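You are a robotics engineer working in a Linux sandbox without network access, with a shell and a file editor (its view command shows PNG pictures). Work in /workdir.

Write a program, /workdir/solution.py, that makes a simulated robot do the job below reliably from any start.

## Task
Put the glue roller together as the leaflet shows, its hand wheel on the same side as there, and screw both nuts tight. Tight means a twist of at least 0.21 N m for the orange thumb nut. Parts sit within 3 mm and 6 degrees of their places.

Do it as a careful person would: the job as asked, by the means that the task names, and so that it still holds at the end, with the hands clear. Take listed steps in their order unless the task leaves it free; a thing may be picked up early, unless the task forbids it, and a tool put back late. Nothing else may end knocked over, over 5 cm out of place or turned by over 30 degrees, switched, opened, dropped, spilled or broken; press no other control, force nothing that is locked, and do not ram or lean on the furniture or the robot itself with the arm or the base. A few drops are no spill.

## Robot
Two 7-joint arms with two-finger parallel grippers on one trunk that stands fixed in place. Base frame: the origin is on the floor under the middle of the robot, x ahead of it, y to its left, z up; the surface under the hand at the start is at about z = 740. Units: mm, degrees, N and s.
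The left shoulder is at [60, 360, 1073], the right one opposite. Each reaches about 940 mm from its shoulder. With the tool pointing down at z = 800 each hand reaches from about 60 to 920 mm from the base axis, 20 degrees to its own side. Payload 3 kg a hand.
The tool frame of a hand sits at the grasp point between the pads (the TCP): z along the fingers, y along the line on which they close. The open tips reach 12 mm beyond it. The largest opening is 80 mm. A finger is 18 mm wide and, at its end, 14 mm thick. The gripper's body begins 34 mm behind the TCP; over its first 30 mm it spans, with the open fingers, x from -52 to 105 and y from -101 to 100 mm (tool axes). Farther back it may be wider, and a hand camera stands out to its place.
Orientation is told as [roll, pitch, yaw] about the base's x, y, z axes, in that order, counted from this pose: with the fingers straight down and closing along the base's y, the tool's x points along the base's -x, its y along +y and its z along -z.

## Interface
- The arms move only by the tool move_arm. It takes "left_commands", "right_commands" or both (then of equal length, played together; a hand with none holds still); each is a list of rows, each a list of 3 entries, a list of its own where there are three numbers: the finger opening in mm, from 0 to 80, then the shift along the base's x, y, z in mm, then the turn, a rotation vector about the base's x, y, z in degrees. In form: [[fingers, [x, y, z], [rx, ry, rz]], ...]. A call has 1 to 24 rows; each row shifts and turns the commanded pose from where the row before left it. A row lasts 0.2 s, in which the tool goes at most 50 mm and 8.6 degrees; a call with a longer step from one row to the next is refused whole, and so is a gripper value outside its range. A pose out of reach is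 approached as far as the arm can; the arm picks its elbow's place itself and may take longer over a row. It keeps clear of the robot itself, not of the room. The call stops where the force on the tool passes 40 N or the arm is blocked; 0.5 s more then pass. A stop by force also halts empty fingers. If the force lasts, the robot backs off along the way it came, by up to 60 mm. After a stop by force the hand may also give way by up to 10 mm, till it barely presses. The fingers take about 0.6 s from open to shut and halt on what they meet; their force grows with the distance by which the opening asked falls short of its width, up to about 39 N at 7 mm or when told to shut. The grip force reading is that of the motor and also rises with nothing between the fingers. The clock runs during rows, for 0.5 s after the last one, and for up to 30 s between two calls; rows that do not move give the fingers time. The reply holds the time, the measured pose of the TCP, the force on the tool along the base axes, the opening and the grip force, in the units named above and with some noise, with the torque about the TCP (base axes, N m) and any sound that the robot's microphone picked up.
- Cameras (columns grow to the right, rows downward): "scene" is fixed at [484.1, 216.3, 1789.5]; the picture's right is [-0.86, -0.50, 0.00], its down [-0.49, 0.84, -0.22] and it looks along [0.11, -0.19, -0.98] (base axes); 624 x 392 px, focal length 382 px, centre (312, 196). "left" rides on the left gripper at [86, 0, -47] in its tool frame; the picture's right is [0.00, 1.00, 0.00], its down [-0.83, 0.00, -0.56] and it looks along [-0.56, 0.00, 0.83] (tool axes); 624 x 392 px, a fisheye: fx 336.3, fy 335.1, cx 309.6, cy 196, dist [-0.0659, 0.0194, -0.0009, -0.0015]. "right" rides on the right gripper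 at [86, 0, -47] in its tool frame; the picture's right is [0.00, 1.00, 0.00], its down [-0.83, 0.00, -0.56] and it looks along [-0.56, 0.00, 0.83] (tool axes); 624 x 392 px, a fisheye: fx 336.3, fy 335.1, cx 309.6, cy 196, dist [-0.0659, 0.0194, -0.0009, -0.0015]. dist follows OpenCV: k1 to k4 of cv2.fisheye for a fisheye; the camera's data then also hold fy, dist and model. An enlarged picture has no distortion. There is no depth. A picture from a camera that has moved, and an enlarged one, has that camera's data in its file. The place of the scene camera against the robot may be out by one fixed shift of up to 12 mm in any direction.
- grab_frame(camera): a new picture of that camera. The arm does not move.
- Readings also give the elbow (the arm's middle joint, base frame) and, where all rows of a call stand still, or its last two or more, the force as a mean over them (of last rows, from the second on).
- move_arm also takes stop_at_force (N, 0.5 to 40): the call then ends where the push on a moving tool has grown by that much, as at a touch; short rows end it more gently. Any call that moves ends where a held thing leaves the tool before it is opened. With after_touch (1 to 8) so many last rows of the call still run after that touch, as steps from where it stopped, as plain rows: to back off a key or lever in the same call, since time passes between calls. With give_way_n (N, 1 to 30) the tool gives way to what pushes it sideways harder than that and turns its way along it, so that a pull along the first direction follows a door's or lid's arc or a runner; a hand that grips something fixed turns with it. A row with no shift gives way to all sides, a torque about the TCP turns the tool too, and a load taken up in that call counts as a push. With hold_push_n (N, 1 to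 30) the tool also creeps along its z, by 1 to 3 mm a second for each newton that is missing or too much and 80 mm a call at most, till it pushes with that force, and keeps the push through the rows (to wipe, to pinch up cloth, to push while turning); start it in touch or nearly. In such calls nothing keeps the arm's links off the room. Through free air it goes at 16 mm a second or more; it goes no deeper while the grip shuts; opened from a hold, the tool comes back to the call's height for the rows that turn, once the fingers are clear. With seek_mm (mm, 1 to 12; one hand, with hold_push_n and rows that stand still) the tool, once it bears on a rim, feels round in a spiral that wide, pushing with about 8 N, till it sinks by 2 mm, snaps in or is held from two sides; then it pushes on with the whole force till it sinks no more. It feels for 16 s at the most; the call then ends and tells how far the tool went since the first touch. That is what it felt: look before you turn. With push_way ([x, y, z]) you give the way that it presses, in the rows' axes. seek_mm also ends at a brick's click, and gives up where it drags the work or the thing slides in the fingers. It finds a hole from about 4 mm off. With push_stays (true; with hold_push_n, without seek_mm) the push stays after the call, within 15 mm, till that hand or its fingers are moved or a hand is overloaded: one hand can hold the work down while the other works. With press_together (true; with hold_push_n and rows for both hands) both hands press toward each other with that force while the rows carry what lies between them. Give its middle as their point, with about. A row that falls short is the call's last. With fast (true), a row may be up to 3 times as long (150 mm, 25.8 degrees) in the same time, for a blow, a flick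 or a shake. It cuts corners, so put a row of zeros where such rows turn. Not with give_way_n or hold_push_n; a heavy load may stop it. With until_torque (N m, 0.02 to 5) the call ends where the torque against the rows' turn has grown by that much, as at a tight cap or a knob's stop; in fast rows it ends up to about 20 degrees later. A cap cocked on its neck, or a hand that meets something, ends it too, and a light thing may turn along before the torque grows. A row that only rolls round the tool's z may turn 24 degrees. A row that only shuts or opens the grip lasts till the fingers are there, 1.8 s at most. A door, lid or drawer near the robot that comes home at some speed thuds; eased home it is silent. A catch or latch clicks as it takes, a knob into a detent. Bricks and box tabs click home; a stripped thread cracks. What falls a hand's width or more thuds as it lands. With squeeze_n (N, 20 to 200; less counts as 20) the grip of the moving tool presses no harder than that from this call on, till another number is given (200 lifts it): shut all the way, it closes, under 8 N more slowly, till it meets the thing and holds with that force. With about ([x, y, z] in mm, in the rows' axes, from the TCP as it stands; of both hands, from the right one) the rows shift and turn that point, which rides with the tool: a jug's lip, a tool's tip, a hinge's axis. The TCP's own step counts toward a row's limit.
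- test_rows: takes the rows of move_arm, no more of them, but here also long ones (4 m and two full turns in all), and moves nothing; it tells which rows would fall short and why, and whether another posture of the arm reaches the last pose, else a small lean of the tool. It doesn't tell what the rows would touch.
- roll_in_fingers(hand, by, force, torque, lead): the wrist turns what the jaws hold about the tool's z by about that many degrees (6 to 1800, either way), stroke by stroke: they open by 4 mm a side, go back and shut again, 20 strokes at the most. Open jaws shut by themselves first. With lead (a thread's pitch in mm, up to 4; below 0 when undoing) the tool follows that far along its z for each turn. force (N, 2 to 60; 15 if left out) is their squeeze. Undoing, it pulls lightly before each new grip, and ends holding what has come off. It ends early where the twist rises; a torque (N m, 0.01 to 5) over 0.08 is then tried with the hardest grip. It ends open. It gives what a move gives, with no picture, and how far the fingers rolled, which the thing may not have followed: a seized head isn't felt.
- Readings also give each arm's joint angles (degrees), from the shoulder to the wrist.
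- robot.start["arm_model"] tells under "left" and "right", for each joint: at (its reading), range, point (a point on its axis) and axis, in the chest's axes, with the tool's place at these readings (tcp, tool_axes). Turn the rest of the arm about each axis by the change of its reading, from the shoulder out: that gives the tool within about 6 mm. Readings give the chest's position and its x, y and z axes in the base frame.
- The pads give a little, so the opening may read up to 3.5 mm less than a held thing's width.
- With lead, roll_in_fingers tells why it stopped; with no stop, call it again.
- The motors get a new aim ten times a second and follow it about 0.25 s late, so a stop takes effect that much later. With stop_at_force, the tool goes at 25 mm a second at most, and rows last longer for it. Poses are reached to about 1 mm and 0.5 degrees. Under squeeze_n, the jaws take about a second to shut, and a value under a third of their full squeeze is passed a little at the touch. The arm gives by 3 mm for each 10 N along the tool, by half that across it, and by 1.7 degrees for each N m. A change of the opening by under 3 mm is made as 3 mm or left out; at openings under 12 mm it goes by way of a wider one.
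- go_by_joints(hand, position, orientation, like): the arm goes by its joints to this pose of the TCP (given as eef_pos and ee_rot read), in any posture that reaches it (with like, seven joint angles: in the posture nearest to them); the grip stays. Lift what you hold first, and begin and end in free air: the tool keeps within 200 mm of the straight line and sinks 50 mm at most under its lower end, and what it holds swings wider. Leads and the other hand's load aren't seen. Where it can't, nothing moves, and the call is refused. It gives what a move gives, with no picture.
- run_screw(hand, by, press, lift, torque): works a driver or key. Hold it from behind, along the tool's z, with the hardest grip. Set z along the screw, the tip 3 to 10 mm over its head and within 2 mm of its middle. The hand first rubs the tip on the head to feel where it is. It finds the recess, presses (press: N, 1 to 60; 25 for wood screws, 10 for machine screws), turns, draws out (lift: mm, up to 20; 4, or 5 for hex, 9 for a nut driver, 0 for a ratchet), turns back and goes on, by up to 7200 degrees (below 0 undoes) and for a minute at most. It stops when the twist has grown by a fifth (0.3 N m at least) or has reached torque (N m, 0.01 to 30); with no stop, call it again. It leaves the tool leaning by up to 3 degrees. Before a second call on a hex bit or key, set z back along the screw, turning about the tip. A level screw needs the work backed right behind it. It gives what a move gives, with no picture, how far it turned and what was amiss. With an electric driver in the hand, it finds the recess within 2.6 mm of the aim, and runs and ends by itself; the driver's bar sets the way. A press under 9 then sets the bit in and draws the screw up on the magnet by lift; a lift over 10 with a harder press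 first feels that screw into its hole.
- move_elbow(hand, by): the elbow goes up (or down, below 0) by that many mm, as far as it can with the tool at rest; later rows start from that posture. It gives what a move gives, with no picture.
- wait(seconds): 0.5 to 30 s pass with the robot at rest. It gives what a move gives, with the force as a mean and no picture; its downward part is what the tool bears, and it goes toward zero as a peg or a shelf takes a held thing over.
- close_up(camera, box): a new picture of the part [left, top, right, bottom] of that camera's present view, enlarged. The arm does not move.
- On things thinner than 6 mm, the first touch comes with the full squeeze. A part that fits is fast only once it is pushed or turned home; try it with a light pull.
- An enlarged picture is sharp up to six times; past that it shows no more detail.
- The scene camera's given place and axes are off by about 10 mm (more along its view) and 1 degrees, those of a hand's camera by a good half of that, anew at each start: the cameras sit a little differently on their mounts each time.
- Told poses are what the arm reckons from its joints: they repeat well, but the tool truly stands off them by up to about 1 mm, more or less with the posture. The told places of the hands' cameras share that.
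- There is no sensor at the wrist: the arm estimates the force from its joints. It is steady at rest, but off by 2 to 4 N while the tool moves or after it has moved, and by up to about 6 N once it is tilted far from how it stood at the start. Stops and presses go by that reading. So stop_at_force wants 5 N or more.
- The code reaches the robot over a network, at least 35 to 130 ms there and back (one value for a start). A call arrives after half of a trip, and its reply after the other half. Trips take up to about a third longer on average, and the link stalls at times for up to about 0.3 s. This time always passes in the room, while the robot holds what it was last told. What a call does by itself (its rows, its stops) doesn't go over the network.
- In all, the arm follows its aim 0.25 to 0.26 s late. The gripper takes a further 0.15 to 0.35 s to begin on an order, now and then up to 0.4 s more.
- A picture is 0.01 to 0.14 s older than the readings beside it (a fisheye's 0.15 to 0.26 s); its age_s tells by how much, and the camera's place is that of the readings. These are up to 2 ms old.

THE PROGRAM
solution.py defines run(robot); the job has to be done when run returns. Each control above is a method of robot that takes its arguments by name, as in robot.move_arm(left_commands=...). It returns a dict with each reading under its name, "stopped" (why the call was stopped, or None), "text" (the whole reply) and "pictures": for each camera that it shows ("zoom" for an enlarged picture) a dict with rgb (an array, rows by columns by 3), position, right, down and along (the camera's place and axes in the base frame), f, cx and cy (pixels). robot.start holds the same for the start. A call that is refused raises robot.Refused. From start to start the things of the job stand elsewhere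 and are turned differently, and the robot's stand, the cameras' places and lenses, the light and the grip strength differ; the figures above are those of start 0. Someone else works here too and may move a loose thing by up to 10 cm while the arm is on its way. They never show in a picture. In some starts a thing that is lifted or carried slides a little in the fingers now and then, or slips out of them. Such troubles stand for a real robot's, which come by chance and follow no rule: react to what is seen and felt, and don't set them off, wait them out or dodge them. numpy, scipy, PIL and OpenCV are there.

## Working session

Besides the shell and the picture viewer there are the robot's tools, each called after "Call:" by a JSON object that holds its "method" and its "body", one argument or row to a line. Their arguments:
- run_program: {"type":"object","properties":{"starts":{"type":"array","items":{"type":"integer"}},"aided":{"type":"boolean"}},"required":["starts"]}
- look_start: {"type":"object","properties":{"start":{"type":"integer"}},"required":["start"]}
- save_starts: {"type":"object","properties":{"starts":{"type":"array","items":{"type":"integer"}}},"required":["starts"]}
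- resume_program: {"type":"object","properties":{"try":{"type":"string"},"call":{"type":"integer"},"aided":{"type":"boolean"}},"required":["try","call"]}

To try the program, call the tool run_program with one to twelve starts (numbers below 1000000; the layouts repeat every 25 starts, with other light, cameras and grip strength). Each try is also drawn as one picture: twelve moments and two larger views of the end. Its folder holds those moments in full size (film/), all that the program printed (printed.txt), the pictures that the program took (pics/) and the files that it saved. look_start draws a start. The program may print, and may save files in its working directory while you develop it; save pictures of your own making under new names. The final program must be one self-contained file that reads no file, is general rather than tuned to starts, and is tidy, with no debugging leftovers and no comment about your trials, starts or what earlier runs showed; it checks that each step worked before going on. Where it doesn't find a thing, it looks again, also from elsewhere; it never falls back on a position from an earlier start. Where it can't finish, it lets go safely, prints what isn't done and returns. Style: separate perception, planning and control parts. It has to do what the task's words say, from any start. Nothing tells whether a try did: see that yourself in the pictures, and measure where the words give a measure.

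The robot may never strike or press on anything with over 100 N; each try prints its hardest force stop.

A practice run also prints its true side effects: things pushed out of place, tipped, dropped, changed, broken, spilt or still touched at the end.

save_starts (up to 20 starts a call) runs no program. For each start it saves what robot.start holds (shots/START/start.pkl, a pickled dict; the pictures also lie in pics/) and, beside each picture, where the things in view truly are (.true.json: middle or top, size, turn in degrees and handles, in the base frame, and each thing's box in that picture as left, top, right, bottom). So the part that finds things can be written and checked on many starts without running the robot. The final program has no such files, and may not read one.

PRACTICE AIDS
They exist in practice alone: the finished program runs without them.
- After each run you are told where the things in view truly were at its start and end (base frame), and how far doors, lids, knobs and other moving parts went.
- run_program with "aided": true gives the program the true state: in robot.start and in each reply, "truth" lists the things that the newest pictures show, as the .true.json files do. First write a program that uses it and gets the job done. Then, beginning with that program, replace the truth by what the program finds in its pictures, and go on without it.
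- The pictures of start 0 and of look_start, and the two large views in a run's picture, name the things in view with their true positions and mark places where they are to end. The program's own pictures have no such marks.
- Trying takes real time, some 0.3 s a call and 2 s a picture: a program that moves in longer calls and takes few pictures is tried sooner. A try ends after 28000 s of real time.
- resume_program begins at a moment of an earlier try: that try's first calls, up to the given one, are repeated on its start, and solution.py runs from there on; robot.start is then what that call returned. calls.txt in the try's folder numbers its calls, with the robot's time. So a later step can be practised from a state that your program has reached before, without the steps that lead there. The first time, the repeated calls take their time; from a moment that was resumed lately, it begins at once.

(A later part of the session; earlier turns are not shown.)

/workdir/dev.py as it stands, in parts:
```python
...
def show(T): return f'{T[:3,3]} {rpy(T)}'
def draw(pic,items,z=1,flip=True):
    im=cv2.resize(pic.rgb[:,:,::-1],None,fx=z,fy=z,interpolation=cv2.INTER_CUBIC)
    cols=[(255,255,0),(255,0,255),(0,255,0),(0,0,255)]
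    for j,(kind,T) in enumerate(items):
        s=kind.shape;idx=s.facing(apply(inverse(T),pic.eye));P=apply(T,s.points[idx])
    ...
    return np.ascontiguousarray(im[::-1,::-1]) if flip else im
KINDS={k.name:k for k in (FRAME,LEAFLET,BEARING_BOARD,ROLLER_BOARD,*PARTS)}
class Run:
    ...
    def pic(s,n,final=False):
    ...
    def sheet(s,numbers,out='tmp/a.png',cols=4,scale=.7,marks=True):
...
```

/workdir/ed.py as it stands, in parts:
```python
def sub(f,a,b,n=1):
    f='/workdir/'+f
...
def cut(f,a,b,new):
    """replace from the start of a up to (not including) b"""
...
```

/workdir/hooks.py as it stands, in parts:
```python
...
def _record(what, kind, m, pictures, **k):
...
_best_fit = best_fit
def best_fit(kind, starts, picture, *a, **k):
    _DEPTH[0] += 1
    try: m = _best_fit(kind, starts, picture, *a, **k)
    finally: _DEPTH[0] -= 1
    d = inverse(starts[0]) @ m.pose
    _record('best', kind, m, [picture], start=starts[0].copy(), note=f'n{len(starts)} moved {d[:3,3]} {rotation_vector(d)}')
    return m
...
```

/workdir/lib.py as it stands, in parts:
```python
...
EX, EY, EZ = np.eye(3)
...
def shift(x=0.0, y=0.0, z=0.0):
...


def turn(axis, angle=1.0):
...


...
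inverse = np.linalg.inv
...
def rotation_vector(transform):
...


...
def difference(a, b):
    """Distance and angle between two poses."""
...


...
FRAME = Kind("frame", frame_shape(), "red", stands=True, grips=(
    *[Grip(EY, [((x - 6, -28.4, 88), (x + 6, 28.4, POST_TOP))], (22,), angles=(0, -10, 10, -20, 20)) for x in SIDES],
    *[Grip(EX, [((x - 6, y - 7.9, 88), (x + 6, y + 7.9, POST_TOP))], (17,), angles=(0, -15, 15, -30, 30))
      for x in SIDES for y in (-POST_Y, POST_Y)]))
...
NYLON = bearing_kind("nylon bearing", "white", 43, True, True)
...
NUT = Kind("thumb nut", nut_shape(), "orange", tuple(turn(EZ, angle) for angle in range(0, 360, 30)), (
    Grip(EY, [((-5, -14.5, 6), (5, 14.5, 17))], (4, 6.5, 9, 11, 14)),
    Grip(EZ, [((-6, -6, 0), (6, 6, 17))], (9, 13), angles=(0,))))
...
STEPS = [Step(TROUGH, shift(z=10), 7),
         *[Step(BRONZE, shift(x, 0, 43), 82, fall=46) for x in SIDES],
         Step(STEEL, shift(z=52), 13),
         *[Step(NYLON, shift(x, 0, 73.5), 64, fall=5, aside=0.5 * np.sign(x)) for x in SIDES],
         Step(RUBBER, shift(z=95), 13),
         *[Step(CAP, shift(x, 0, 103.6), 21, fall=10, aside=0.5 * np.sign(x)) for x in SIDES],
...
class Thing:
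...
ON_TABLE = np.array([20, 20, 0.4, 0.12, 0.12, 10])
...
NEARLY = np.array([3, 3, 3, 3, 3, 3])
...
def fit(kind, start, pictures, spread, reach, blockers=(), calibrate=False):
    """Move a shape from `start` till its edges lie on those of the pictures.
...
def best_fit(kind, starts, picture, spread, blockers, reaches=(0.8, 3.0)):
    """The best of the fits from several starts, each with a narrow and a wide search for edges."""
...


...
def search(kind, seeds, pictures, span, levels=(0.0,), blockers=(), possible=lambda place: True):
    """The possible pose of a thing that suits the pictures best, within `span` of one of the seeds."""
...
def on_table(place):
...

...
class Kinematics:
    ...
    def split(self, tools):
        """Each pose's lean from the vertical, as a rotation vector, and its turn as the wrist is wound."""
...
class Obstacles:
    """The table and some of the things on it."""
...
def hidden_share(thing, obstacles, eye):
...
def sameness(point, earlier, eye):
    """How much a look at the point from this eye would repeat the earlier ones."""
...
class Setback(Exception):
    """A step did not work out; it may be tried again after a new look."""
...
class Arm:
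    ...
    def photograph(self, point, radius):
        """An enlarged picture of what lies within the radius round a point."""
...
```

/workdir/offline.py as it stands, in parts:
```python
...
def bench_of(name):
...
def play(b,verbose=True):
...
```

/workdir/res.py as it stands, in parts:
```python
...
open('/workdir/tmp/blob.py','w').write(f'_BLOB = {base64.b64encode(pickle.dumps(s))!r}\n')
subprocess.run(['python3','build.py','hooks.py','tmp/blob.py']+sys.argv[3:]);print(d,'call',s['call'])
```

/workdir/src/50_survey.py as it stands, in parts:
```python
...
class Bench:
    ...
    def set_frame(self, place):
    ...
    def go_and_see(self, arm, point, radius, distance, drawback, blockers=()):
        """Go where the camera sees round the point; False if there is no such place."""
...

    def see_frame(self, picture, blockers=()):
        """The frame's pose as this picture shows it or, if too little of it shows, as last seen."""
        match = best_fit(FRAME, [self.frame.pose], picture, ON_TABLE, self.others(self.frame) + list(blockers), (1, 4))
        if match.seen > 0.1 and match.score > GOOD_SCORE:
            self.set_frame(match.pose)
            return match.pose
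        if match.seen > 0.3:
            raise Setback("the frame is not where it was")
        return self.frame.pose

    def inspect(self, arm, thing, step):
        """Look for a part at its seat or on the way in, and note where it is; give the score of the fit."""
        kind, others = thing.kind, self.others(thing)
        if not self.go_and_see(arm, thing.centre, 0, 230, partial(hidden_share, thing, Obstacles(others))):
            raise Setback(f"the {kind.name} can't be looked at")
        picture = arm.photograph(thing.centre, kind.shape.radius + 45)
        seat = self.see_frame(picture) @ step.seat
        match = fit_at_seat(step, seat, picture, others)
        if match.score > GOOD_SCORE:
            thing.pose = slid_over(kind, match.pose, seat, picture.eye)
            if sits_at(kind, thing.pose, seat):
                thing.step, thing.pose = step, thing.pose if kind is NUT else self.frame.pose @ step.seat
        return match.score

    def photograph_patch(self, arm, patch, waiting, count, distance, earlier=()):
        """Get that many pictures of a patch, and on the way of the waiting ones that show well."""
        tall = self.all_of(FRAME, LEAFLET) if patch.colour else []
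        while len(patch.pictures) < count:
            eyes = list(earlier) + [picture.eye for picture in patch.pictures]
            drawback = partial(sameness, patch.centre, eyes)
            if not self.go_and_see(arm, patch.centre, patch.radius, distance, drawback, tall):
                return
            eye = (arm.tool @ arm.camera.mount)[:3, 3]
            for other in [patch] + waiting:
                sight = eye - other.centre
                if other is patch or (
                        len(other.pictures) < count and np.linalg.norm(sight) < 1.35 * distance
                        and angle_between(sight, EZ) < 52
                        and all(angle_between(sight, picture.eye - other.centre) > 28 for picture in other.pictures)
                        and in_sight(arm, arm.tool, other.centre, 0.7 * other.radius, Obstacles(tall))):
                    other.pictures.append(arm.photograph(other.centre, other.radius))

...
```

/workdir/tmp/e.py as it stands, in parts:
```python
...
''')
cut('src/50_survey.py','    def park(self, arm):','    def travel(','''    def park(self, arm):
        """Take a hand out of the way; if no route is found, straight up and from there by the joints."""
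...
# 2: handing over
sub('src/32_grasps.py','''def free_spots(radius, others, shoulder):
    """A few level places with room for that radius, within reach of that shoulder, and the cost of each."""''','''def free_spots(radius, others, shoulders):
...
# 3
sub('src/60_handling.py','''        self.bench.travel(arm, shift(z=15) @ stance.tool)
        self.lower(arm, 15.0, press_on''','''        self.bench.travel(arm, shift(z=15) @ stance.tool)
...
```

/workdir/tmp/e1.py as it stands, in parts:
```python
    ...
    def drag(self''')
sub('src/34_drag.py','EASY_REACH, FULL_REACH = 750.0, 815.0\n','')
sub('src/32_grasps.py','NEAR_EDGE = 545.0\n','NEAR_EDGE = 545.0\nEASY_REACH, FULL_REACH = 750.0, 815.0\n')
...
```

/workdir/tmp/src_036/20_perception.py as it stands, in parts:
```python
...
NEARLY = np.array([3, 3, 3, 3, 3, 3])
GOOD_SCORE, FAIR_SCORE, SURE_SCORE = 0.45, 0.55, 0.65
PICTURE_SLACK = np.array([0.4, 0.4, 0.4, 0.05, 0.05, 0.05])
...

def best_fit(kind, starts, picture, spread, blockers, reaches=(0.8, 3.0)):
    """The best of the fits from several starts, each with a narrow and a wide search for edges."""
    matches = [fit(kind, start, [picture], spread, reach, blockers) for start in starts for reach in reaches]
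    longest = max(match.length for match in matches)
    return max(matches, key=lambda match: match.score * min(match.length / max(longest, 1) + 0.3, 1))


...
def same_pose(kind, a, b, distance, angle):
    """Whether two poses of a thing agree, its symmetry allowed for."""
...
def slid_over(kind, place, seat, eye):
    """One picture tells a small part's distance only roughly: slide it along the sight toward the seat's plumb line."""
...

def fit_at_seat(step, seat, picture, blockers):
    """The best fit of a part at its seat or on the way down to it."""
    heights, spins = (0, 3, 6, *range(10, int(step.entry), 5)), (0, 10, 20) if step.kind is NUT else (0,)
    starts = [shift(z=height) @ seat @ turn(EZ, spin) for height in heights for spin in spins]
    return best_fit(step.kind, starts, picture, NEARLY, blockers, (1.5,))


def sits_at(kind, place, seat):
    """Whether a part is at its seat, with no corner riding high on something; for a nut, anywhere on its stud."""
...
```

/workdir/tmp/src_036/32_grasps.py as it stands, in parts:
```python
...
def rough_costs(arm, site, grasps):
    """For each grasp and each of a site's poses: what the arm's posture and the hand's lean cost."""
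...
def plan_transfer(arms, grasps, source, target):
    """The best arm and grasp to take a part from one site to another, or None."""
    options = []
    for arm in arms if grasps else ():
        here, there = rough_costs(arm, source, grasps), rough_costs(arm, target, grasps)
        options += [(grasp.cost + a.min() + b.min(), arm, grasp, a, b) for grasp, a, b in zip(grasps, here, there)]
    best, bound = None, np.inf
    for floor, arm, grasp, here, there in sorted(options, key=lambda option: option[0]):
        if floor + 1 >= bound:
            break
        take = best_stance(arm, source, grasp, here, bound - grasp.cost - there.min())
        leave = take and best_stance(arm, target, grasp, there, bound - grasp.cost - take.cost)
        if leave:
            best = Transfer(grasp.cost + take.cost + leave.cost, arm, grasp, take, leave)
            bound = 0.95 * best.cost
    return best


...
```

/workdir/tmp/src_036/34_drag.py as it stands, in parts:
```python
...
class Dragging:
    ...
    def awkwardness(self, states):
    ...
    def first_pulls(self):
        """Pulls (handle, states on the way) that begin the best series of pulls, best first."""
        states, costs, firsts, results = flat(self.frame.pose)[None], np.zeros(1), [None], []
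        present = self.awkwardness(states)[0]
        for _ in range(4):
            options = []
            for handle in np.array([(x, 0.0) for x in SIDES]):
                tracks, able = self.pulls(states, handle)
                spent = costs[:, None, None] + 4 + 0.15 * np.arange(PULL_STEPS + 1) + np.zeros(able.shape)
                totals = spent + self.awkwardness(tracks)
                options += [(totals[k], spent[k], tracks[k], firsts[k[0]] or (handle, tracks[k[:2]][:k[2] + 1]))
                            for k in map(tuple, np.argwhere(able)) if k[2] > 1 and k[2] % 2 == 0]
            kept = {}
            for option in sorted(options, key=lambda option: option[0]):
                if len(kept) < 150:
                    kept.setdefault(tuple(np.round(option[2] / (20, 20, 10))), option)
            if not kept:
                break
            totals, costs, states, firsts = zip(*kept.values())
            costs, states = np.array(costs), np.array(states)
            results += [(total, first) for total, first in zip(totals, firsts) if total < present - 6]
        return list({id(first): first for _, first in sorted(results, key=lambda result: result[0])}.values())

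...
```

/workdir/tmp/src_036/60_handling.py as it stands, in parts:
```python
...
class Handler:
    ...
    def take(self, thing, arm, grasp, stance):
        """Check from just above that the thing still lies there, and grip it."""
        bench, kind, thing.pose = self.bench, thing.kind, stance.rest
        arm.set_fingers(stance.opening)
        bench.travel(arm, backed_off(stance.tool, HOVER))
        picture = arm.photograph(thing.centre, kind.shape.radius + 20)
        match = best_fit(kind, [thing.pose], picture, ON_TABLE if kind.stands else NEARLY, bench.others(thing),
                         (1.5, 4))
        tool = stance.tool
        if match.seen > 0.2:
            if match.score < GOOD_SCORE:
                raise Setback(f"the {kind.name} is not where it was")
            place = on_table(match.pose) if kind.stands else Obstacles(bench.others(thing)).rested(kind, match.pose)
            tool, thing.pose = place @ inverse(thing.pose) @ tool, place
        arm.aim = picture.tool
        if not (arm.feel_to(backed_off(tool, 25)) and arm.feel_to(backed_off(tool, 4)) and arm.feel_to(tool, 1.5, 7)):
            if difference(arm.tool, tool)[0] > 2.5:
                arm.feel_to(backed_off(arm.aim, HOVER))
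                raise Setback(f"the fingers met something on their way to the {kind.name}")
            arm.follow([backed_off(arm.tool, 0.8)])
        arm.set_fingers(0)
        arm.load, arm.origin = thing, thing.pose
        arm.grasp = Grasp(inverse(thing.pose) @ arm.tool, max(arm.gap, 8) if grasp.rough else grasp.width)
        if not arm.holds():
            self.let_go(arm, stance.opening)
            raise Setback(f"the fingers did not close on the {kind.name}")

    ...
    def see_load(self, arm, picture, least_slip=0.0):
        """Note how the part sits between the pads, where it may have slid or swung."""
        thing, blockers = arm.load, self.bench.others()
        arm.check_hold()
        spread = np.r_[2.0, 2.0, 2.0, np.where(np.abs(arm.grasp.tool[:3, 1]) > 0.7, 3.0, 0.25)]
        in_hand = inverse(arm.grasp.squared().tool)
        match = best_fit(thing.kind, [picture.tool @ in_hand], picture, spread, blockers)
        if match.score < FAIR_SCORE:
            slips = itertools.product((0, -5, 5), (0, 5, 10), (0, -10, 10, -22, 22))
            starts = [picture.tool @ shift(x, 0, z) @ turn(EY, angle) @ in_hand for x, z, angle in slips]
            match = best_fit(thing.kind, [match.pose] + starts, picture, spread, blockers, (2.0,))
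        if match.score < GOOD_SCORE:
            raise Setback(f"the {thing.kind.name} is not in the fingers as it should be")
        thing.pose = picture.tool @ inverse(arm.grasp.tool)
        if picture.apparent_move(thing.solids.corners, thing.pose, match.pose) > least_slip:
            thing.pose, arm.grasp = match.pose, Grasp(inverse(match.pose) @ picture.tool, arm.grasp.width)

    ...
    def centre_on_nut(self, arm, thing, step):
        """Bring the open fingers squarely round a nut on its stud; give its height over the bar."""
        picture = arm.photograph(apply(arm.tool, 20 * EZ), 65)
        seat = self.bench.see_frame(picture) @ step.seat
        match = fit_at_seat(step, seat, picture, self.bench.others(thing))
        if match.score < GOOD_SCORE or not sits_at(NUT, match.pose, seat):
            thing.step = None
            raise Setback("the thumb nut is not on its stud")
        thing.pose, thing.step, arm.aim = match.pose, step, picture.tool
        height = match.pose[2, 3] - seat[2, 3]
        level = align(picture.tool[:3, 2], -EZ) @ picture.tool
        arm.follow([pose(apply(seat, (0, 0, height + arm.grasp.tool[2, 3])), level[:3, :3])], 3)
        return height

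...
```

View /workdir/tmp/a.png

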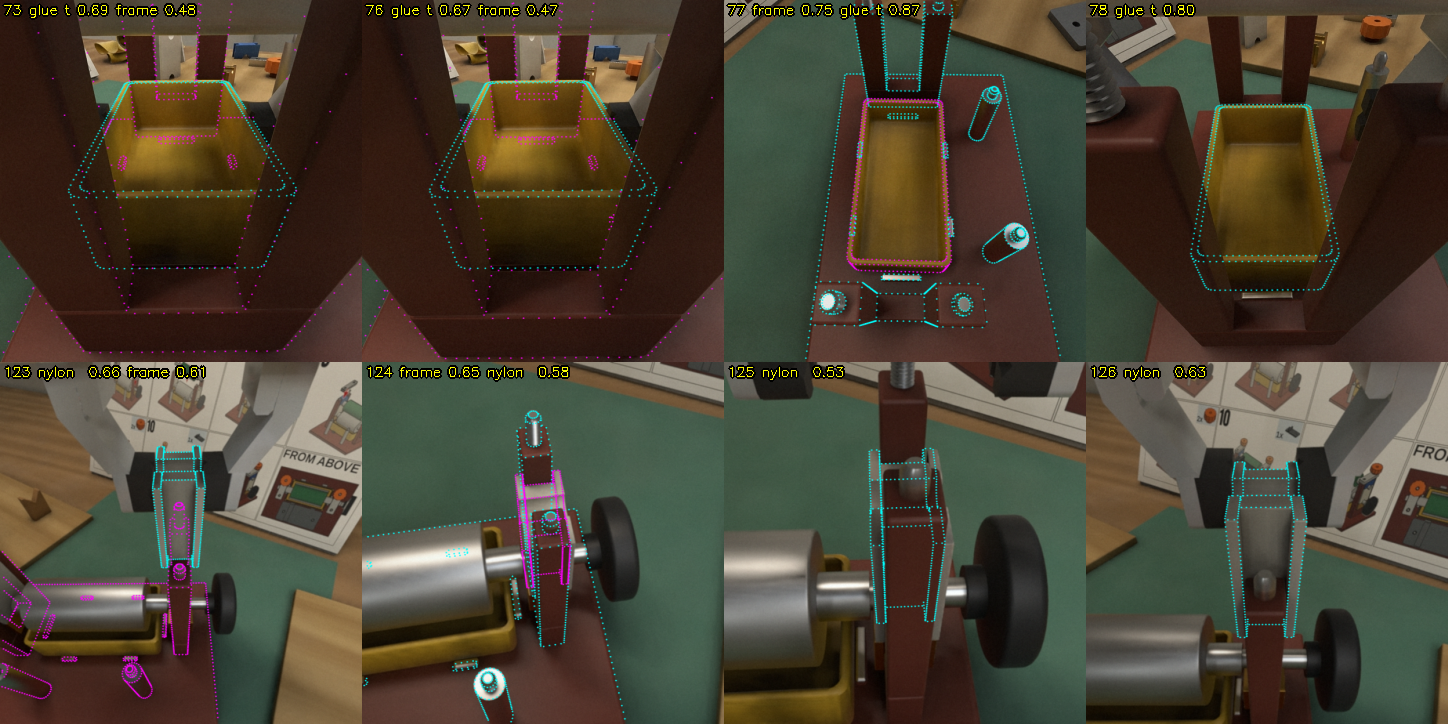

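```bash
cd /workdir && awk '/^\[(50[5-9]|5[123][0-9]|54[0-9]|55[0-5]) /' runs/037_start114/log.txt | cut -c1-190 | head -30; cat > tmp/t2.py <<'E'
import sys;sys.path.insert(0,'/workdir')
from dev import *
r=Run('037_start114');p=r.pic(124);T=[Thing(KINDS[n],P,STEPS[j] if j is not None else None) for n,P,j in r.log['states']['step4']['things']]
F=[e for e in r.events if e.get('kind')=='frame' and e['pictures']==[124]][0]['pose'];seat=F@STEPS[5].seat
others=[t for t in T if t.step or t.kind is FRAME]
for h in (0,3,6,10,15):
    m=fit(NYLON,shift(z=h)@seat,[p],NEARLY,1.5,others);d=inverse(seat)@m.pose;print(h,round(m.score,2),round(m.length),round(m.seen,2),show(d))
ims=[draw(p,[],2),draw(p,[(NYLON,seat)],2)]
sheet([i[200:900,300:900] for i in ims],'tmp/a.png',2,1,['a','b'])
E
./py tmp/t2.py
```

```text
[506 982s r1155]   best nylon bearing p[122] 0.67 seen 1.00 tint 1.00 [726.  -67.2 877.9] [  0.1   0.2 119.1] n1 moved [-0.1  0.1 -0. ] [0.3 0.4 0.3]
[506 982s r1155]   best frame p[122] 0.61 seen 0.37 tint 0.75 [690.6  -4.1 740.1] [ -0.1   0.  -61.1] n1 moved [-0.2 -0.1  0.1] [-0.1  0.  -0. ]
[506 982s r1155] misfit -> [-0.6  0.  -0.4] [ 0.   0.2 -0.1]
[510 986s r1159]   best nylon bearing p[123] 0.66 seen 1.00 tint 1.00 [726.1 -67.3 878.1] [  0.6   0.  119. ] n1 moved [-0.1  0.1 -0. ] [0.3 0.4 0.3]
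[510 986s r1159]   best frame p[123] 0.61 seen 0.38 tint 0.67 [691.   -4.3 740.3] [ -0.1   0.  -61.1] n1 moved [0.3 0.3 0.3] [-0.1  0.  -0. ]
[510 986s r1159] misfit -> [-0.3 -0.  -0.3] [ 0.1 -0.3 -0.1]
[510 986s r1159] line_up -> nylon bearing lean 1 fall 0.0 open 29 cost 1.2 depth 64.3
[513 995s r1166] lower -> 64.3 left 0.1 F[-1.1 -2.2  4.7]
[518 1003s r1171]   best frame p[124] 0.65 seen 0.32 tint 0.50 [691.1  -4.1 739.8] [ -0.1   0.1 -61.1] n1 moved [-0.1  0.2 -0.2] [-0.1  0.1 -0.1]
[518 1003s r1172]   best nylon bearing p[124] 0.58 seen 0.67 tint 0.92 [729.  -66.  810.6] [  4.9  -1.2 -64.4] n14 moved [ 0.5  3.1 -2.6] [ 5.  -1.4 -3.2]
[518 1003s r1172] inspect -> nylon bearing False 0.58
[518 1003s r1173] take nylon bearing [727.8 -66.5 812.6] right w19 tcp[ 0.   0.  23.5] lean 5 open 37 cost 1.9+1.1
[523 1011s r1177]   best nylon bearing p[125] 0.53 seen 0.50 tint 0.88 [735.3 -63.  806.1] [ -5.2   1.  118.5] n1 moved [-0.  -7.6 -7.2] [-0.3 -0.4  2.9]
[527 1017s r1181] take -> gap 18.7 F[-0.1 -1.1  2.8] M[ 0.1  0.2 -0. ] tcp[-0.1 -0.4 24.3]
[531 1022s r1188]   best nylon bearing p[126] 0.30 seen 0.77 tint 1.00 [737.2 -60.1 847. ] [-13.1   0.8 118.5] n1 moved [ 1.3 -3.2 -0.3] [-8.   0.  -0.1]
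[531 1022s r1189]   best nylon bearing p[126] 0.63 seen 0.88 tint 0.93 [725.6 -67.9 852.6] [  0.7   0.5 118.6] n46 moved [-1.4 12.2  8.5] [13.7 -0.3  0.1]
[531 1022s r1189] pick_up -> gap 18.7 F[ 0.8 -0.5 -3.3] M[ 0.2  0.1 -0.1] tcp[ 0.1 -8.7 18.9] [ -5.   -4.5 -89.9] x[-0.5  0.9 -0. ]
[534 1027s r1195]   best nylon bearing p[127] 0.64 seen 1.00 tint 1.00 [725.2 -67.  916.8] [  0.3   0.  118.7] n1 moved [0.1 0.1 0. ] [ 0.  -0.3  0.1]
[534 1027s r1195]   best frame p[127] 0.68 seen 0.40 tint 0.75 [691.   -4.2 740.1] [  0.   0. -61.] n1 moved [ 0.1 -0.2  0.1] [0.  0.  0.1]
[534 1027s r1195] misfit -> [  0.5  -0.2 -39.2] [ 0.2 -0.3  0.4]
[538 1032s r1200]   best nylon bearing p[128] 0.67 seen 1.00 tint 1.00 [726.1 -67.5 877.5] [ -0.4  -0.3 119.2] n1 moved [0.2 0.2 0.1] [-0.1 -0.3  0.1]
[538 1032s r1200]   best frame p[128] 0.65 seen 0.30 tint 0.25 [690.7  -4.4 739.9] [ -0.1  -0.  -61.1] n1 moved [ 0.1 -0.3 -0.1] [-0.1 -0.  -0.1]
[538 1032s r1200] misfit -> [-0.5  0.1  0.1] [-0.4  0.2 -0.2]
[542 1036s r1204]   best nylon bearing p[129] 0.67 seen 1.00 tint 1.00 [726.  -67.4 877.4] [  0.3   0.  119.2] n1 moved [0.2 0.1 0.1] [-0.1 -0.3  0.1]
[542 1036s r1204]   best frame p[129] 0.64 seen 0.30 tint 0.25 [690.7  -4.4 739.9] [ -0.1  -0.  -61.1] n1 moved [-0.1  0.  -0.1] [-0.1 -0.  -0. ]
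[542 1036s r1204] misfit -> [-0.5  0.2  0. ] [ 0.1 -0.2 -0.2]
[542 1036s r1204] line_up -> nylon bearing lean 6 fall 4.2 open 29 cost 1.6 depth 59.8
[545 1044s r1211] lower -> 59.8 left -0.2 F[0.9 0.3 0. ]
[550 1051s r1216]   best frame p[130] 0.65 seen 0.34 tint 0.50 [691.1  -4.2 740. ] [ -0.1   0.1 -61.1] n1 moved [-0.   0.4 -0. ] [-0.1  0.1 -0. ]
[550 1051s r1217]   best nylon bearing p[130] 0.64 seen 0.79 tint 0.86 [725.1 -67.5 814.9] [ -0.1  -0.6 -61.7] n14 moved [-0.2 -0.9  1.5] [-0.  -0.7 -0.6]
0 0.57 282 0.64 [ 0.46  3.05 -2.51] [ 5.   -1.16 -3.31]
3 0.56 297 0.68 [ 0.55  3.49 -3.08] [ 4.97 -1.05 -3.17]
6 0.47 322 0.74 [ 0.85  6.43 -0.21] [ 5.09 -1.22 -1.61]
10 0.48 333 0.77 [0.39 4.86 2.17] [-0.08  0.22 -1.19]
15 0.49 333 0.75 [1.03 8.76 7.96] [ 8.02 -2.12 -0.17]
```

View /workdir/tmp/a.png

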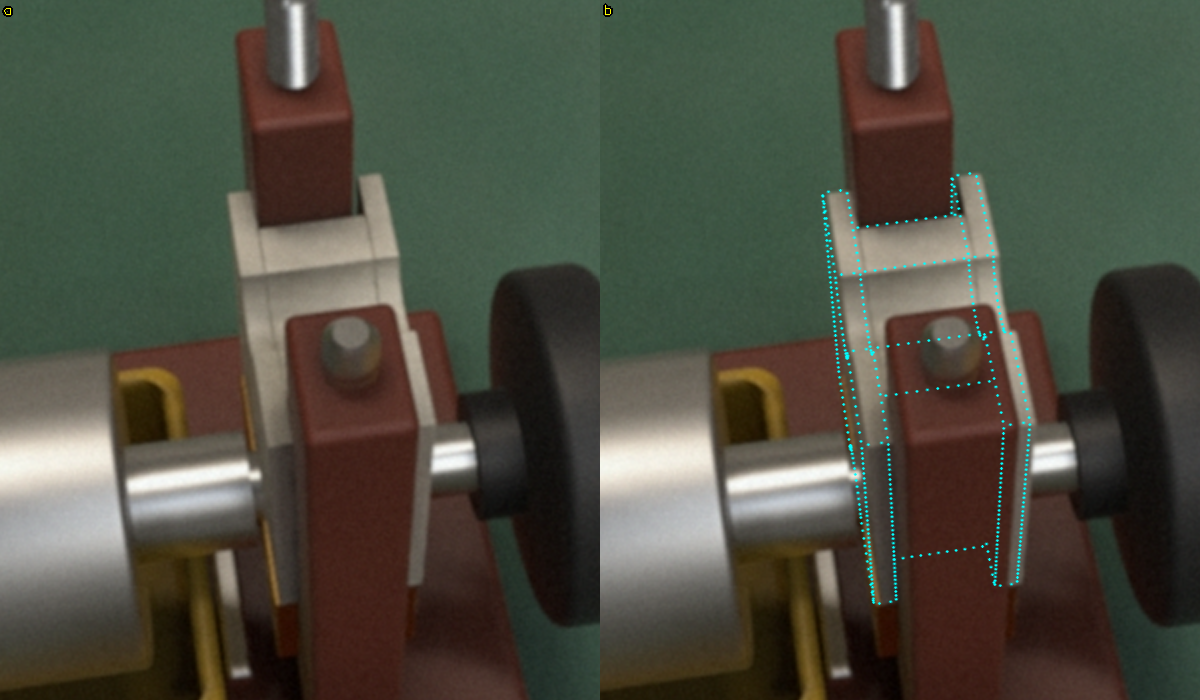

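```bash
cd /workdir && cat > tmp/t5.py <<'E'
import sys;sys.path.insert(0,'/workdir')
from dev import *
import os,re,collections
ds=sorted(sum((glob.glob('/workdir/runs/'+a) for a in sys.argv[1:]),[]));res=[]
for d in ds:
    if not os.path.exists(d+'/log.pkl'): continue
    r=Run(d);L=[l for l in open(d+'/log.txt')];done=-1
    if 'surveyed' not in r.log.get('states',{}): continue
    for i,l in enumerate(L):
        if m:=re.search(r'STATE step(\d+)',l): done=int(m.group(1))
        m=re.search(r'inspect -> (.*) (True|False)',l)
        if not m: continue
        n=int(re.search(r'p\[(\d+)\]',L[i-1]).group(1));step=STEPS[done+1]
        if step.kind.name!=m.group(1): continue
        st=r.log['states'].get(f'step{done}' if done>=0 else 'dragged')
        F=[e for e in r.events if e.get('kind')=='frame' and e['pictures']==[n]][0]['pose']
        others=[Thing(FRAME,on_table(F))]+[Thing(s.kind,on_table(F)@s.seat) for s in STEPS[:done+1]]
        p=r.pic(n);seat=F@step.seat
        e=[e for e in r.events if e.get('kind')==step.kind.name and e['pictures']==[n]][0]
        t=fit(step.kind,seat,[p],np.array([.4,.4,.4,.7,.7,.7]),0.8,others)
        off=fit(step.kind,shift(z=-3.5)@seat,[p],np.array([.4,.4,.4,.7,.7,.7]),0.8,others)
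        dd=inverse(seat)@e['pose'];dt=inverse(seat)@t.pose
        res.append((step.kind.name,m.group(2),e['score'],t.score,off.score,d.split('/')[-1],n,np.linalg.norm(dd[:3,3]),np.linalg.norm(rotation_vector(dd)),np.linalg.norm(dt[:3,3])))
pickle.dump(res,open('/workdir/tmp/insp.pkl','wb'))
for k in dict.fromkeys(a[0] for a in res):
    v=[a for a in res if a[0]==k and a[1]=='True'];df=np.array([a[2]-a[3] for a in v]);do=np.array([a[2]-a[4] for a in v])
    print(k,len(v),'loose-tight',np.percentile(df,[0,50,90,100]),'loose-off',np.percentile(do,[0,10,50]),'max d',max(a[7] for a in v).round(1),max(a[8] for a in v).round(1))
for a in res:
    if a[1]=='False': print([round(float(x),2) if not isinstance(x,str) else x for x in a])
E
timeout 570 ./py tmp/t5.py '03[3567]_*' '02[789]_*'
```

```text
glue trough 46 loose-tight [-0.03  0.    0.01  0.02] loose-off [0.18 0.19 0.26] max d 1.9 1.1
bronze bearing 90 loose-tight [-0.01  0.    0.01  0.04] loose-off [-0.07  0.03  0.37] max d 1.5 1.6
steel roller 44 loose-tight [-0.01  0.    0.01  0.17] loose-off [-0.    0.    0.01] max d 2.1 3.0
nylon bearing 85 loose-tight [-0.06  0.    0.03  0.12] loose-off [0.05 0.1  0.14] max d 3.6 4.4
rubber roller 41 loose-tight [-0.02  0.    0.01  0.03] loose-off [-0.02 -0.01  0.01] max d 2.8 2.4
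blue cap 80 loose-tight [-0.04  0.01  0.02  0.05] loose-off [-0.04  0.01  0.03] max d 3.2 3.3
bridge bar 77 loose-tight [-0.02  0.01  0.07  0.09] loose-off [-0.02  0.02  0.09] max d 2.7 5.7
feed table 34 loose-tight [-0.    0.    0.    0.03] loose-off [-0.03  0.01  0.05] max d 1.5 1.0
['bridge bar', 'False', 0.92, 0.92, 0.91, '027_start2', 142.0, 2.99, 6.46, 0.59]
['bridge bar', 'False', 0.73, 0.69, 0.62, '028_start11', 133.0, 2.97, 9.97, 0.83]
['blue cap', 'False', 0.15, 0.15, 0.18, '035_start10', 252.0, 5.85, 1.83, 0.1]
['bronze bearing', 'False', 0.28, 0.13, 0.1, '035_start24', 109.0, 4.45, 1.99, 0.89]
['bronze bearing', 'False', 0.78, 0.41, 0.25, '035_start24', 460.0, 18.42, 0.31, 0.39]
['bronze bearing', 'False', 0.77, 0.37, 0.21, '035_start24', 561.0, 18.34, 0.18, 0.35]
['bridge bar', 'False', 0.88, 0.91, 0.85, '036_start126', 131.0, 2.17, 6.31, 0.63]
['glue trough', 'False', 0.87, 0.87, 0.53, '037_start114', 77.0, 1.65, 0.95, 1.43]
['nylon bearing', 'False', 0.58, 0.58, 0.46, '037_start114', 124.0, 4.14, 6.11, 0.92]
```

```bash
cd /workdir && cat > tmp/t6.py <<'E'
import sys;sys.path.insert(0,'/workdir')
from dev import *
import re
rng=np.random.default_rng(0);out=[]
for name in ('037_start114','037_start115','036_start135','037_start108'):
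    r=Run(name);done=-1
    for l in open(r.dir+'/log.txt'):
        if m:=re.search(r'STATE step(\d+)',l): done=int(m.group(1))
        m=re.search(r'best frame p\[(\d+)\]',l)
        if not m or rng.random()<.4: continue
        n=int(m.group(1));p=r.pic(n);e=[e for e in r.events if e.get('kind')=='frame' and e['pictures']==[n]][0];F=on_table(e['pose'])
        held=[Thing(KINDS[x['kind']],x['pose']) for x in r.events if x['pictures']==[n] and x.get('kind','frame')!='frame']
        for dist in (8,20,50):
            a=rng.random()*6.28;G=shift(dist*np.cos(a),dist*np.sin(a))@F@turn(EZ,rng.normal()*dist/5)
            m2=best_fit(FRAME,[G],p,ON_TABLE,[Thing(s.kind,G@s.seat) for s in STEPS[:done+1]]+held,(1,4))
            out.append((dist,m2.score,m2.seen,difference(m2.pose,e['pose'])[0]))
out=np.array(out)
for dist in (8,20,50):
    v=out[(out[:,0]==dist)&(out[:,2]>0.1)];bad=v[v[:,3]>2];print(dist,len(v),'wrong',len(bad),np.percentile(bad[:,1],[10,50,75,90,97,100]), 'seen>.3',np.percentile(bad[bad[:,2]>.3,1],[50,75,90,97,100]))
E
timeout 570 ./py tmp/t6.py
```

```text
8 140 wrong 101 [0.14 0.25 0.31 0.36 0.41 0.5 ] seen>.3 [0.26 0.32 0.37 0.41 0.42]
20 139 wrong 139 [0.09 0.15 0.18 0.25 0.3  0.34] seen>.3 [0.15 0.2  0.26 0.3  0.31]
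50 138 wrong 138 [0.05 0.11 0.14 0.17 0.22 0.42] seen>.3 [0.09 0.13 0.17 0.18 0.23]
```

```bash
cd /workdir && grep -n 'best_fit\|fit_at_seat' src/*.py hooks.py && python3 - <<'E'
from ed import *
sub('src/20_perception.py',"GOOD_SCORE, FAIR_SCORE, SURE_SCORE = 0.45, 0.55, 0.65","POOR_SCORE, GOOD_SCORE, FAIR_SCORE, SURE_SCORE = 0.36, 0.45, 0.55, 0.65")
sub('src/20_perception.py',"def best_fit(kind, starts, picture, spread","def best_fit(kind, starts, pictures, spread")
sub('src/20_perception.py',"fit(kind, start, [picture], spread, reach, blockers) for start","fit(kind, start, pictures, spread, reach, blockers) for start")
sub('src/20_perception.py',"def fit_at_seat(step, seat, picture, blockers)","def fit_at_seat(step, seat, pictures, blockers)")
sub('src/20_perception.py',"best_fit(step.kind, starts, picture, NEARLY","best_fit(step.kind, starts, pictures, NEARLY")
sub('src/60_handling.py',"best_fit(kind, [thing.pose], picture, ON_TABLE","best_fit(kind, [thing.pose], [picture], ON_TABLE")
sub('src/60_handling.py',"[picture.tool @ in_hand], picture, spread","[picture.tool @ in_hand], [picture], spread")
sub('src/60_handling.py',"[match.pose] + starts, picture, spread","[match.pose] + starts, [picture], spread")
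sub('src/60_handling.py',"fit_at_seat(step, seat, picture, self","fit_at_seat(step, seat, [picture], self")
cut('src/50_survey.py',"    def see_frame(","    def photograph_patch(",'''    def see_frame(self, picture, blockers=()):
        """The frame's pose as this picture shows it or, if too little of it shows, as last seen."""
        frame = self.frame
        match = best_fit(FRAME, [frame.pose], [picture], ON_TABLE, self.others(frame) + list(blockers), (1, 4))
        unmoved = same_pose(FRAME, match.pose, frame.pose, 2, 1)
        if match.seen > 0.1 and match.score > (POOR_SCORE if unmoved else GOOD_SCORE):
            self.set_frame(match.pose)
            return match.pose
        if match.seen > 0.3:
            raise Setback("the frame is not where it was")
        return frame.pose

    def inspect(self, arm, thing, step):
        """Look for a part at its seat or on the way in, from a second side unless it plainly sits there.
        Note where it is, and give the score of the fit."""
        kind, others, pictures = thing.kind, self.others(thing), []

        def drawback(eye):
            eyes = [picture.eye for picture in pictures]
            return hidden_share(thing, Obstacles(others), eye) + sameness(thing.centre, eyes, eye)

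        while not thing.step and len(pictures) < 2:
            if not self.go_and_see(arm, thing.centre, 0, 230, drawback):
                raise Setback(f"the {kind.name} can't be looked at")
            pictures.append(arm.photograph(thing.centre, kind.shape.radius + 45))
            seat = self.see_frame(pictures[-1]) @ step.seat
            match = fit_at_seat(step, seat, pictures, others)
            if match.score > GOOD_SCORE:
                thing.pose = slid_over(kind, match.pose, seat, pictures[0].eye) if len(pictures) == 1 else match.pose
                if sits_at(kind, thing.pose, seat):
                    thing.step, thing.pose = step, thing.pose if kind is NUT else self.frame.pose @ step.seat
        return match.score

''')
sub('hooks.py',"def best_fit(kind, starts, picture, *a, **k):","def best_fit(kind, starts, pictures, *a, **k):")
sub('hooks.py',"_best_fit(kind, starts, picture, *a, **k)","_best_fit(kind, starts, pictures, *a, **k)")
sub('hooks.py',"_record('best', kind, m, [picture],","_record('best', kind, m, pictures,")
E
cat src/00_geometry.py | sed -n 1,140p; python3 -c "
from PIL import Image;import glob
print({Image.open(f).size for f in glob.glob('runs/037_start114/pics/*_zoom.png')})"
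```

```text
src/20_perception.py:288:def best_fit(kind, starts, picture, spread, blockers, reaches=(0.8, 3.0)):
src/20_perception.py:433:def fit_at_seat(step, seat, picture, blockers):
src/20_perception.py:437:    return best_fit(step.kind, starts, picture, NEARLY, blockers, (1.5,))
src/50_survey.py:186:        match = best_fit(FRAME, [self.frame.pose], picture, ON_TABLE, self.others(self.frame) + list(blockers), (1, 4))
src/50_survey.py:201:        match = fit_at_seat(step, seat, picture, others)
src/60_handling.py:28:        match = best_fit(kind, [thing.pose], picture, ON_TABLE if kind.stands else NEARLY, bench.others(thing),
src/60_handling.py:70:        match = best_fit(thing.kind, [picture.tool @ in_hand], picture, spread, blockers)
src/60_handling.py:74:            match = best_fit(thing.kind, [match.pose] + starts, picture, spread, blockers, (2.0,))
src/60_handling.py:193:        match = fit_at_seat(step, seat, picture, self.bench.others(thing))
hooks.py:53:_best_fit = best_fit
hooks.py:54:def best_fit(kind, starts, picture, *a, **k):
hooks.py:56:    try: m = _best_fit(kind, starts, picture, *a, **k)
"""Assemble the glue roller: find each part by fitting its shape to the hand cameras' pictures,
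plan a grasp that suits both the pick and the fit, put the part in, and check it."""
import itertools
from dataclasses import dataclass, field, replace
from functools import cached_property, lru_cache, partial

import cv2
import numpy as np
from numpy.lib.stride_tricks import sliding_window_view
from scipy.linalg import block_diag
from scipy.optimize import least_squares
from scipy.spatial import ConvexHull
from scipy.spatial.transform import Rotation

# ======================================================================================
# Geometry: poses are 4 x 4 matrices, lengths are in mm and angles in degrees
# ======================================================================================
EX, EY, EZ = np.eye(3)


def pose(position=(0, 0, 0), rotation=None):
    result = np.eye(4)
    result[:3, 3] = position
    if rotation is not None:
        result[:3, :3] = rotation
    return result


def shift(x=0.0, y=0.0, z=0.0):
    return pose((x, y, z))


def turn(axis, angle=1.0):
    return pose(rotation=Rotation.from_rotvec(np.asarray(axis, float) * angle, degrees=True).as_matrix())


def turn_about(point, axis, angle=1.0):
    return pose(point) @ turn(axis, angle) @ pose(-np.asarray(point, float))


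inverse = np.linalg.inv


def apply(transform, points):
    return np.asarray(points, float) @ transform[:3, :3].T + transform[:3, 3]


def unit(vectors):
    vectors = np.asarray(vectors, float)
    return vectors / np.maximum(np.linalg.norm(vectors, axis=-1, keepdims=True), 1e-12)


def rotation_vector(transform):
    return Rotation.from_matrix(transform[:3, :3]).as_rotvec(degrees=True)


def angle_between(a, b):
    return float(np.degrees(np.arccos(np.clip(unit(a) @ unit(b), -1, 1))))


def difference(a, b):
    """Distance and angle between two poses."""
    return (float(np.linalg.norm(a[:3, 3] - b[:3, 3])),
            float(np.linalg.norm(rotation_vector(inverse(a) @ b))))


def heading(transform):
    return float(np.degrees(np.arctan2(transform[1, 0], transform[0, 0])))


def wrap(angle, period=360.0):
    return (angle + period / 2) % period - period / 2


def nudge(steps):
    """Poses for shifts (mm) and turns (radians), six numbers each."""
    steps = np.asarray(steps, float)
    result = np.tile(np.eye(4), steps.shape[:-1] + (1, 1))
    result[..., :3, 3] = steps[..., :3]
    result[..., :3, :3] = Rotation.from_rotvec(steps[..., 3:]).as_matrix()
    return result


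def align(a, b):
    """Smallest turn that takes direction a to direction b."""
    axis = np.cross(a, b)
    if np.linalg.norm(axis) < 1e-9:
        axis = np.cross(a, EX if abs(unit(a)[0]) < 0.9 else EY)
    return turn(unit(axis), angle_between(a, b))


def blend(a, b, share):
    """Pose on the straight way from a to b."""
    result = turn(rotation_vector(b @ inverse(a)), share) @ a
    result[:3, 3] = a[:3, 3] + share * (b[:3, 3] - a[:3, 3])
    return result


def sphere_points(count):
    heights = 1 - (2 * np.arange(count) + 1) / count
    angles = np.arange(count) * np.pi * (3 - np.sqrt(5))
    return np.c_[np.sqrt(1 - heights ** 2)[:, None] * np.c_[np.cos(angles), np.sin(angles)], heights]


def arc(centre, radius, start, end, count):
    angles = np.radians(np.linspace(start, end, count))
    return [(centre[0] + radius * np.cos(a), centre[1] + radius * np.sin(a)) for a in angles]


def circle(centre, radius, count=32):
    return arc(centre, radius, 0, 360, count + 1)[:-1]


def rectangle(x0, x1, y0, y1, radius=0.0):
    if not radius:
        return [(x0, y0), (x1, y0), (x1, y1), (x0, y1)]
    corners = [(x0 + radius, y0 + radius), (x1 - radius, y0 + radius),
               (x1 - radius, y1 - radius), (x0 + radius, y1 - radius)]
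    return [p for k, c in enumerate(corners) for p in arc(c, radius, 180 + 90 * k, 270 + 90 * k, 6)]


def grid(low, high, spacing):
    """Middles of cells of about that size that fill a rectangle."""
    size = np.asarray(high) - low
    counts = np.maximum(np.round(size / spacing), 1).astype(int)
    return [low + (np.array(cell) + 0.5) * size / counts for cell in np.ndindex(*counts)]


ALONG_X = pose(rotation=np.array([EY, EZ, EX]).T)
DIRECTIONS = sphere_points(400)


class Solids:
    """A union of convex bodies, each given by the points that span it."""

    def __init__(self, bodies):
        self.bodies = [np.asarray(body, float) for body in bodies]
        planes = [np.unique(ConvexHull(body).equations.round(5), axis=0) for body in self.bodies]
        self.starts = np.cumsum([0] + [len(p) for p in planes[:-1]])
        self.planes = np.vstack(planes).astype(np.float32)
{(624, 624)}
```

```bash
cd /workdir && cat > tmp/mem2.py <<'E'
import sys;sys.path.insert(0,'/workdir')
import tracemalloc,collections
from offline import *
import lib,offline
P=collections.defaultdict(float);TT=collections.defaultdict(float)
def wrap_(obj,name):
    f=getattr(obj,name)
    def g(*a,**k):
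        tracemalloc.reset_peak();b=tracemalloc.get_traced_memory()[0];t=time.time();r=f(*a,**k);TT[name]+=time.time()-t;P[name]=max(P[name],(tracemalloc.get_traced_memory()[1]-b)/1e6);return r
    setattr(obj,name,g)
for n in ('rough_costs','best_stance','free_spots'): wrap_(lib,n)
wrap_(Dragging,'first_pulls')
tracemalloc.start()
for a in sys.argv[1:]: print(play(bench_of(a),False),{k:round(v) for k,v in P.items()},{k:round(v) for k,v in TT.items()},tracemalloc.get_traced_memory()[0]/1e6)
E
./py tmp/mem2.py 037_start114 & ./py tmp/mem2.py 036_start138;wait
```

```text
['pull20', 'pull100', 'short 0 awk 0', 'bron 10', 'stage steel', 'stage blue ', 'stage blue '] {'first_pulls': 213, 'rough_costs': 55, 'best_stance': 4, 'free_spots': 4} {'first_pulls': 9, 'rough_costs': 1, 'best_stance': 16, 'free_spots': 0} 7.488692
['pull60', 'pull60', 'short 0 awk 0'] {'first_pulls': 213, 'rough_costs': 4, 'best_stance': 4} {'first_pulls': 9, 'rough_costs': 0, 'best_stance': 19} 7.483105
```

```bash
cd /workdir && python3 - <<'E'
from ed import *
sub('src/34_drag.py',"totals = spent + self.awkwardness(tracks)","totals = spent + [self.awkwardness(fan) for fan in tracks]")
sub('src/32_grasps.py',"""    for arm in arms if grasps else ():
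        here, there = rough_costs(arm, source, grasps), rough_costs(arm, target, grasps)
        options += [(grasp.cost + a.min() + b.min(), arm, grasp, a, b) for grasp, a, b in zip(grasps, here, there)]
""","""    for arm, first in itertools.product(arms, range(0, len(grasps), 100)):
        batch = grasps[first:first + 100]
        here, there = rough_costs(arm, source, batch), rough_costs(arm, target, batch)
        options += [(grasp.cost + a.min() + b.min(), arm, grasp, a, b) for grasp, a, b in zip(batch, here, there)]
""")
E
python3 build.py lib; ./py tmp/mem2.py 037_start114 & ./py tmp/mem2.py 036_start138 036_start130;wait; python3 build.py hooks.py ex_job.py
```

```text
['pull60', 'pull60', 'short 0 awk 0'] {'first_pulls': 24, 'rough_costs': 1, 'best_stance': 4} {'first_pulls': 9, 'rough_costs': 2, 'best_stance': 19} 7.484662
['pull20', 'pull100', 'short 0 awk 0', 'bron 10', 'stage steel', 'stage blue ', 'stage blue '] {'first_pulls': 24, 'rough_costs': 12, 'best_stance': 4, 'free_spots': 4} {'first_pulls': 9, 'rough_costs': 2, 'best_stance': 15, 'free_spots': 0} 7.484851
['pull120', 'short 0 awk 1', 'stage nylon'] {'first_pulls': 24, 'rough_costs': 50, 'best_stance': 4, 'free_spots': 4} {'first_pulls': 14, 'rough_costs': 6, 'best_stance': 35, 'free_spots': 0} 7.746166
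```

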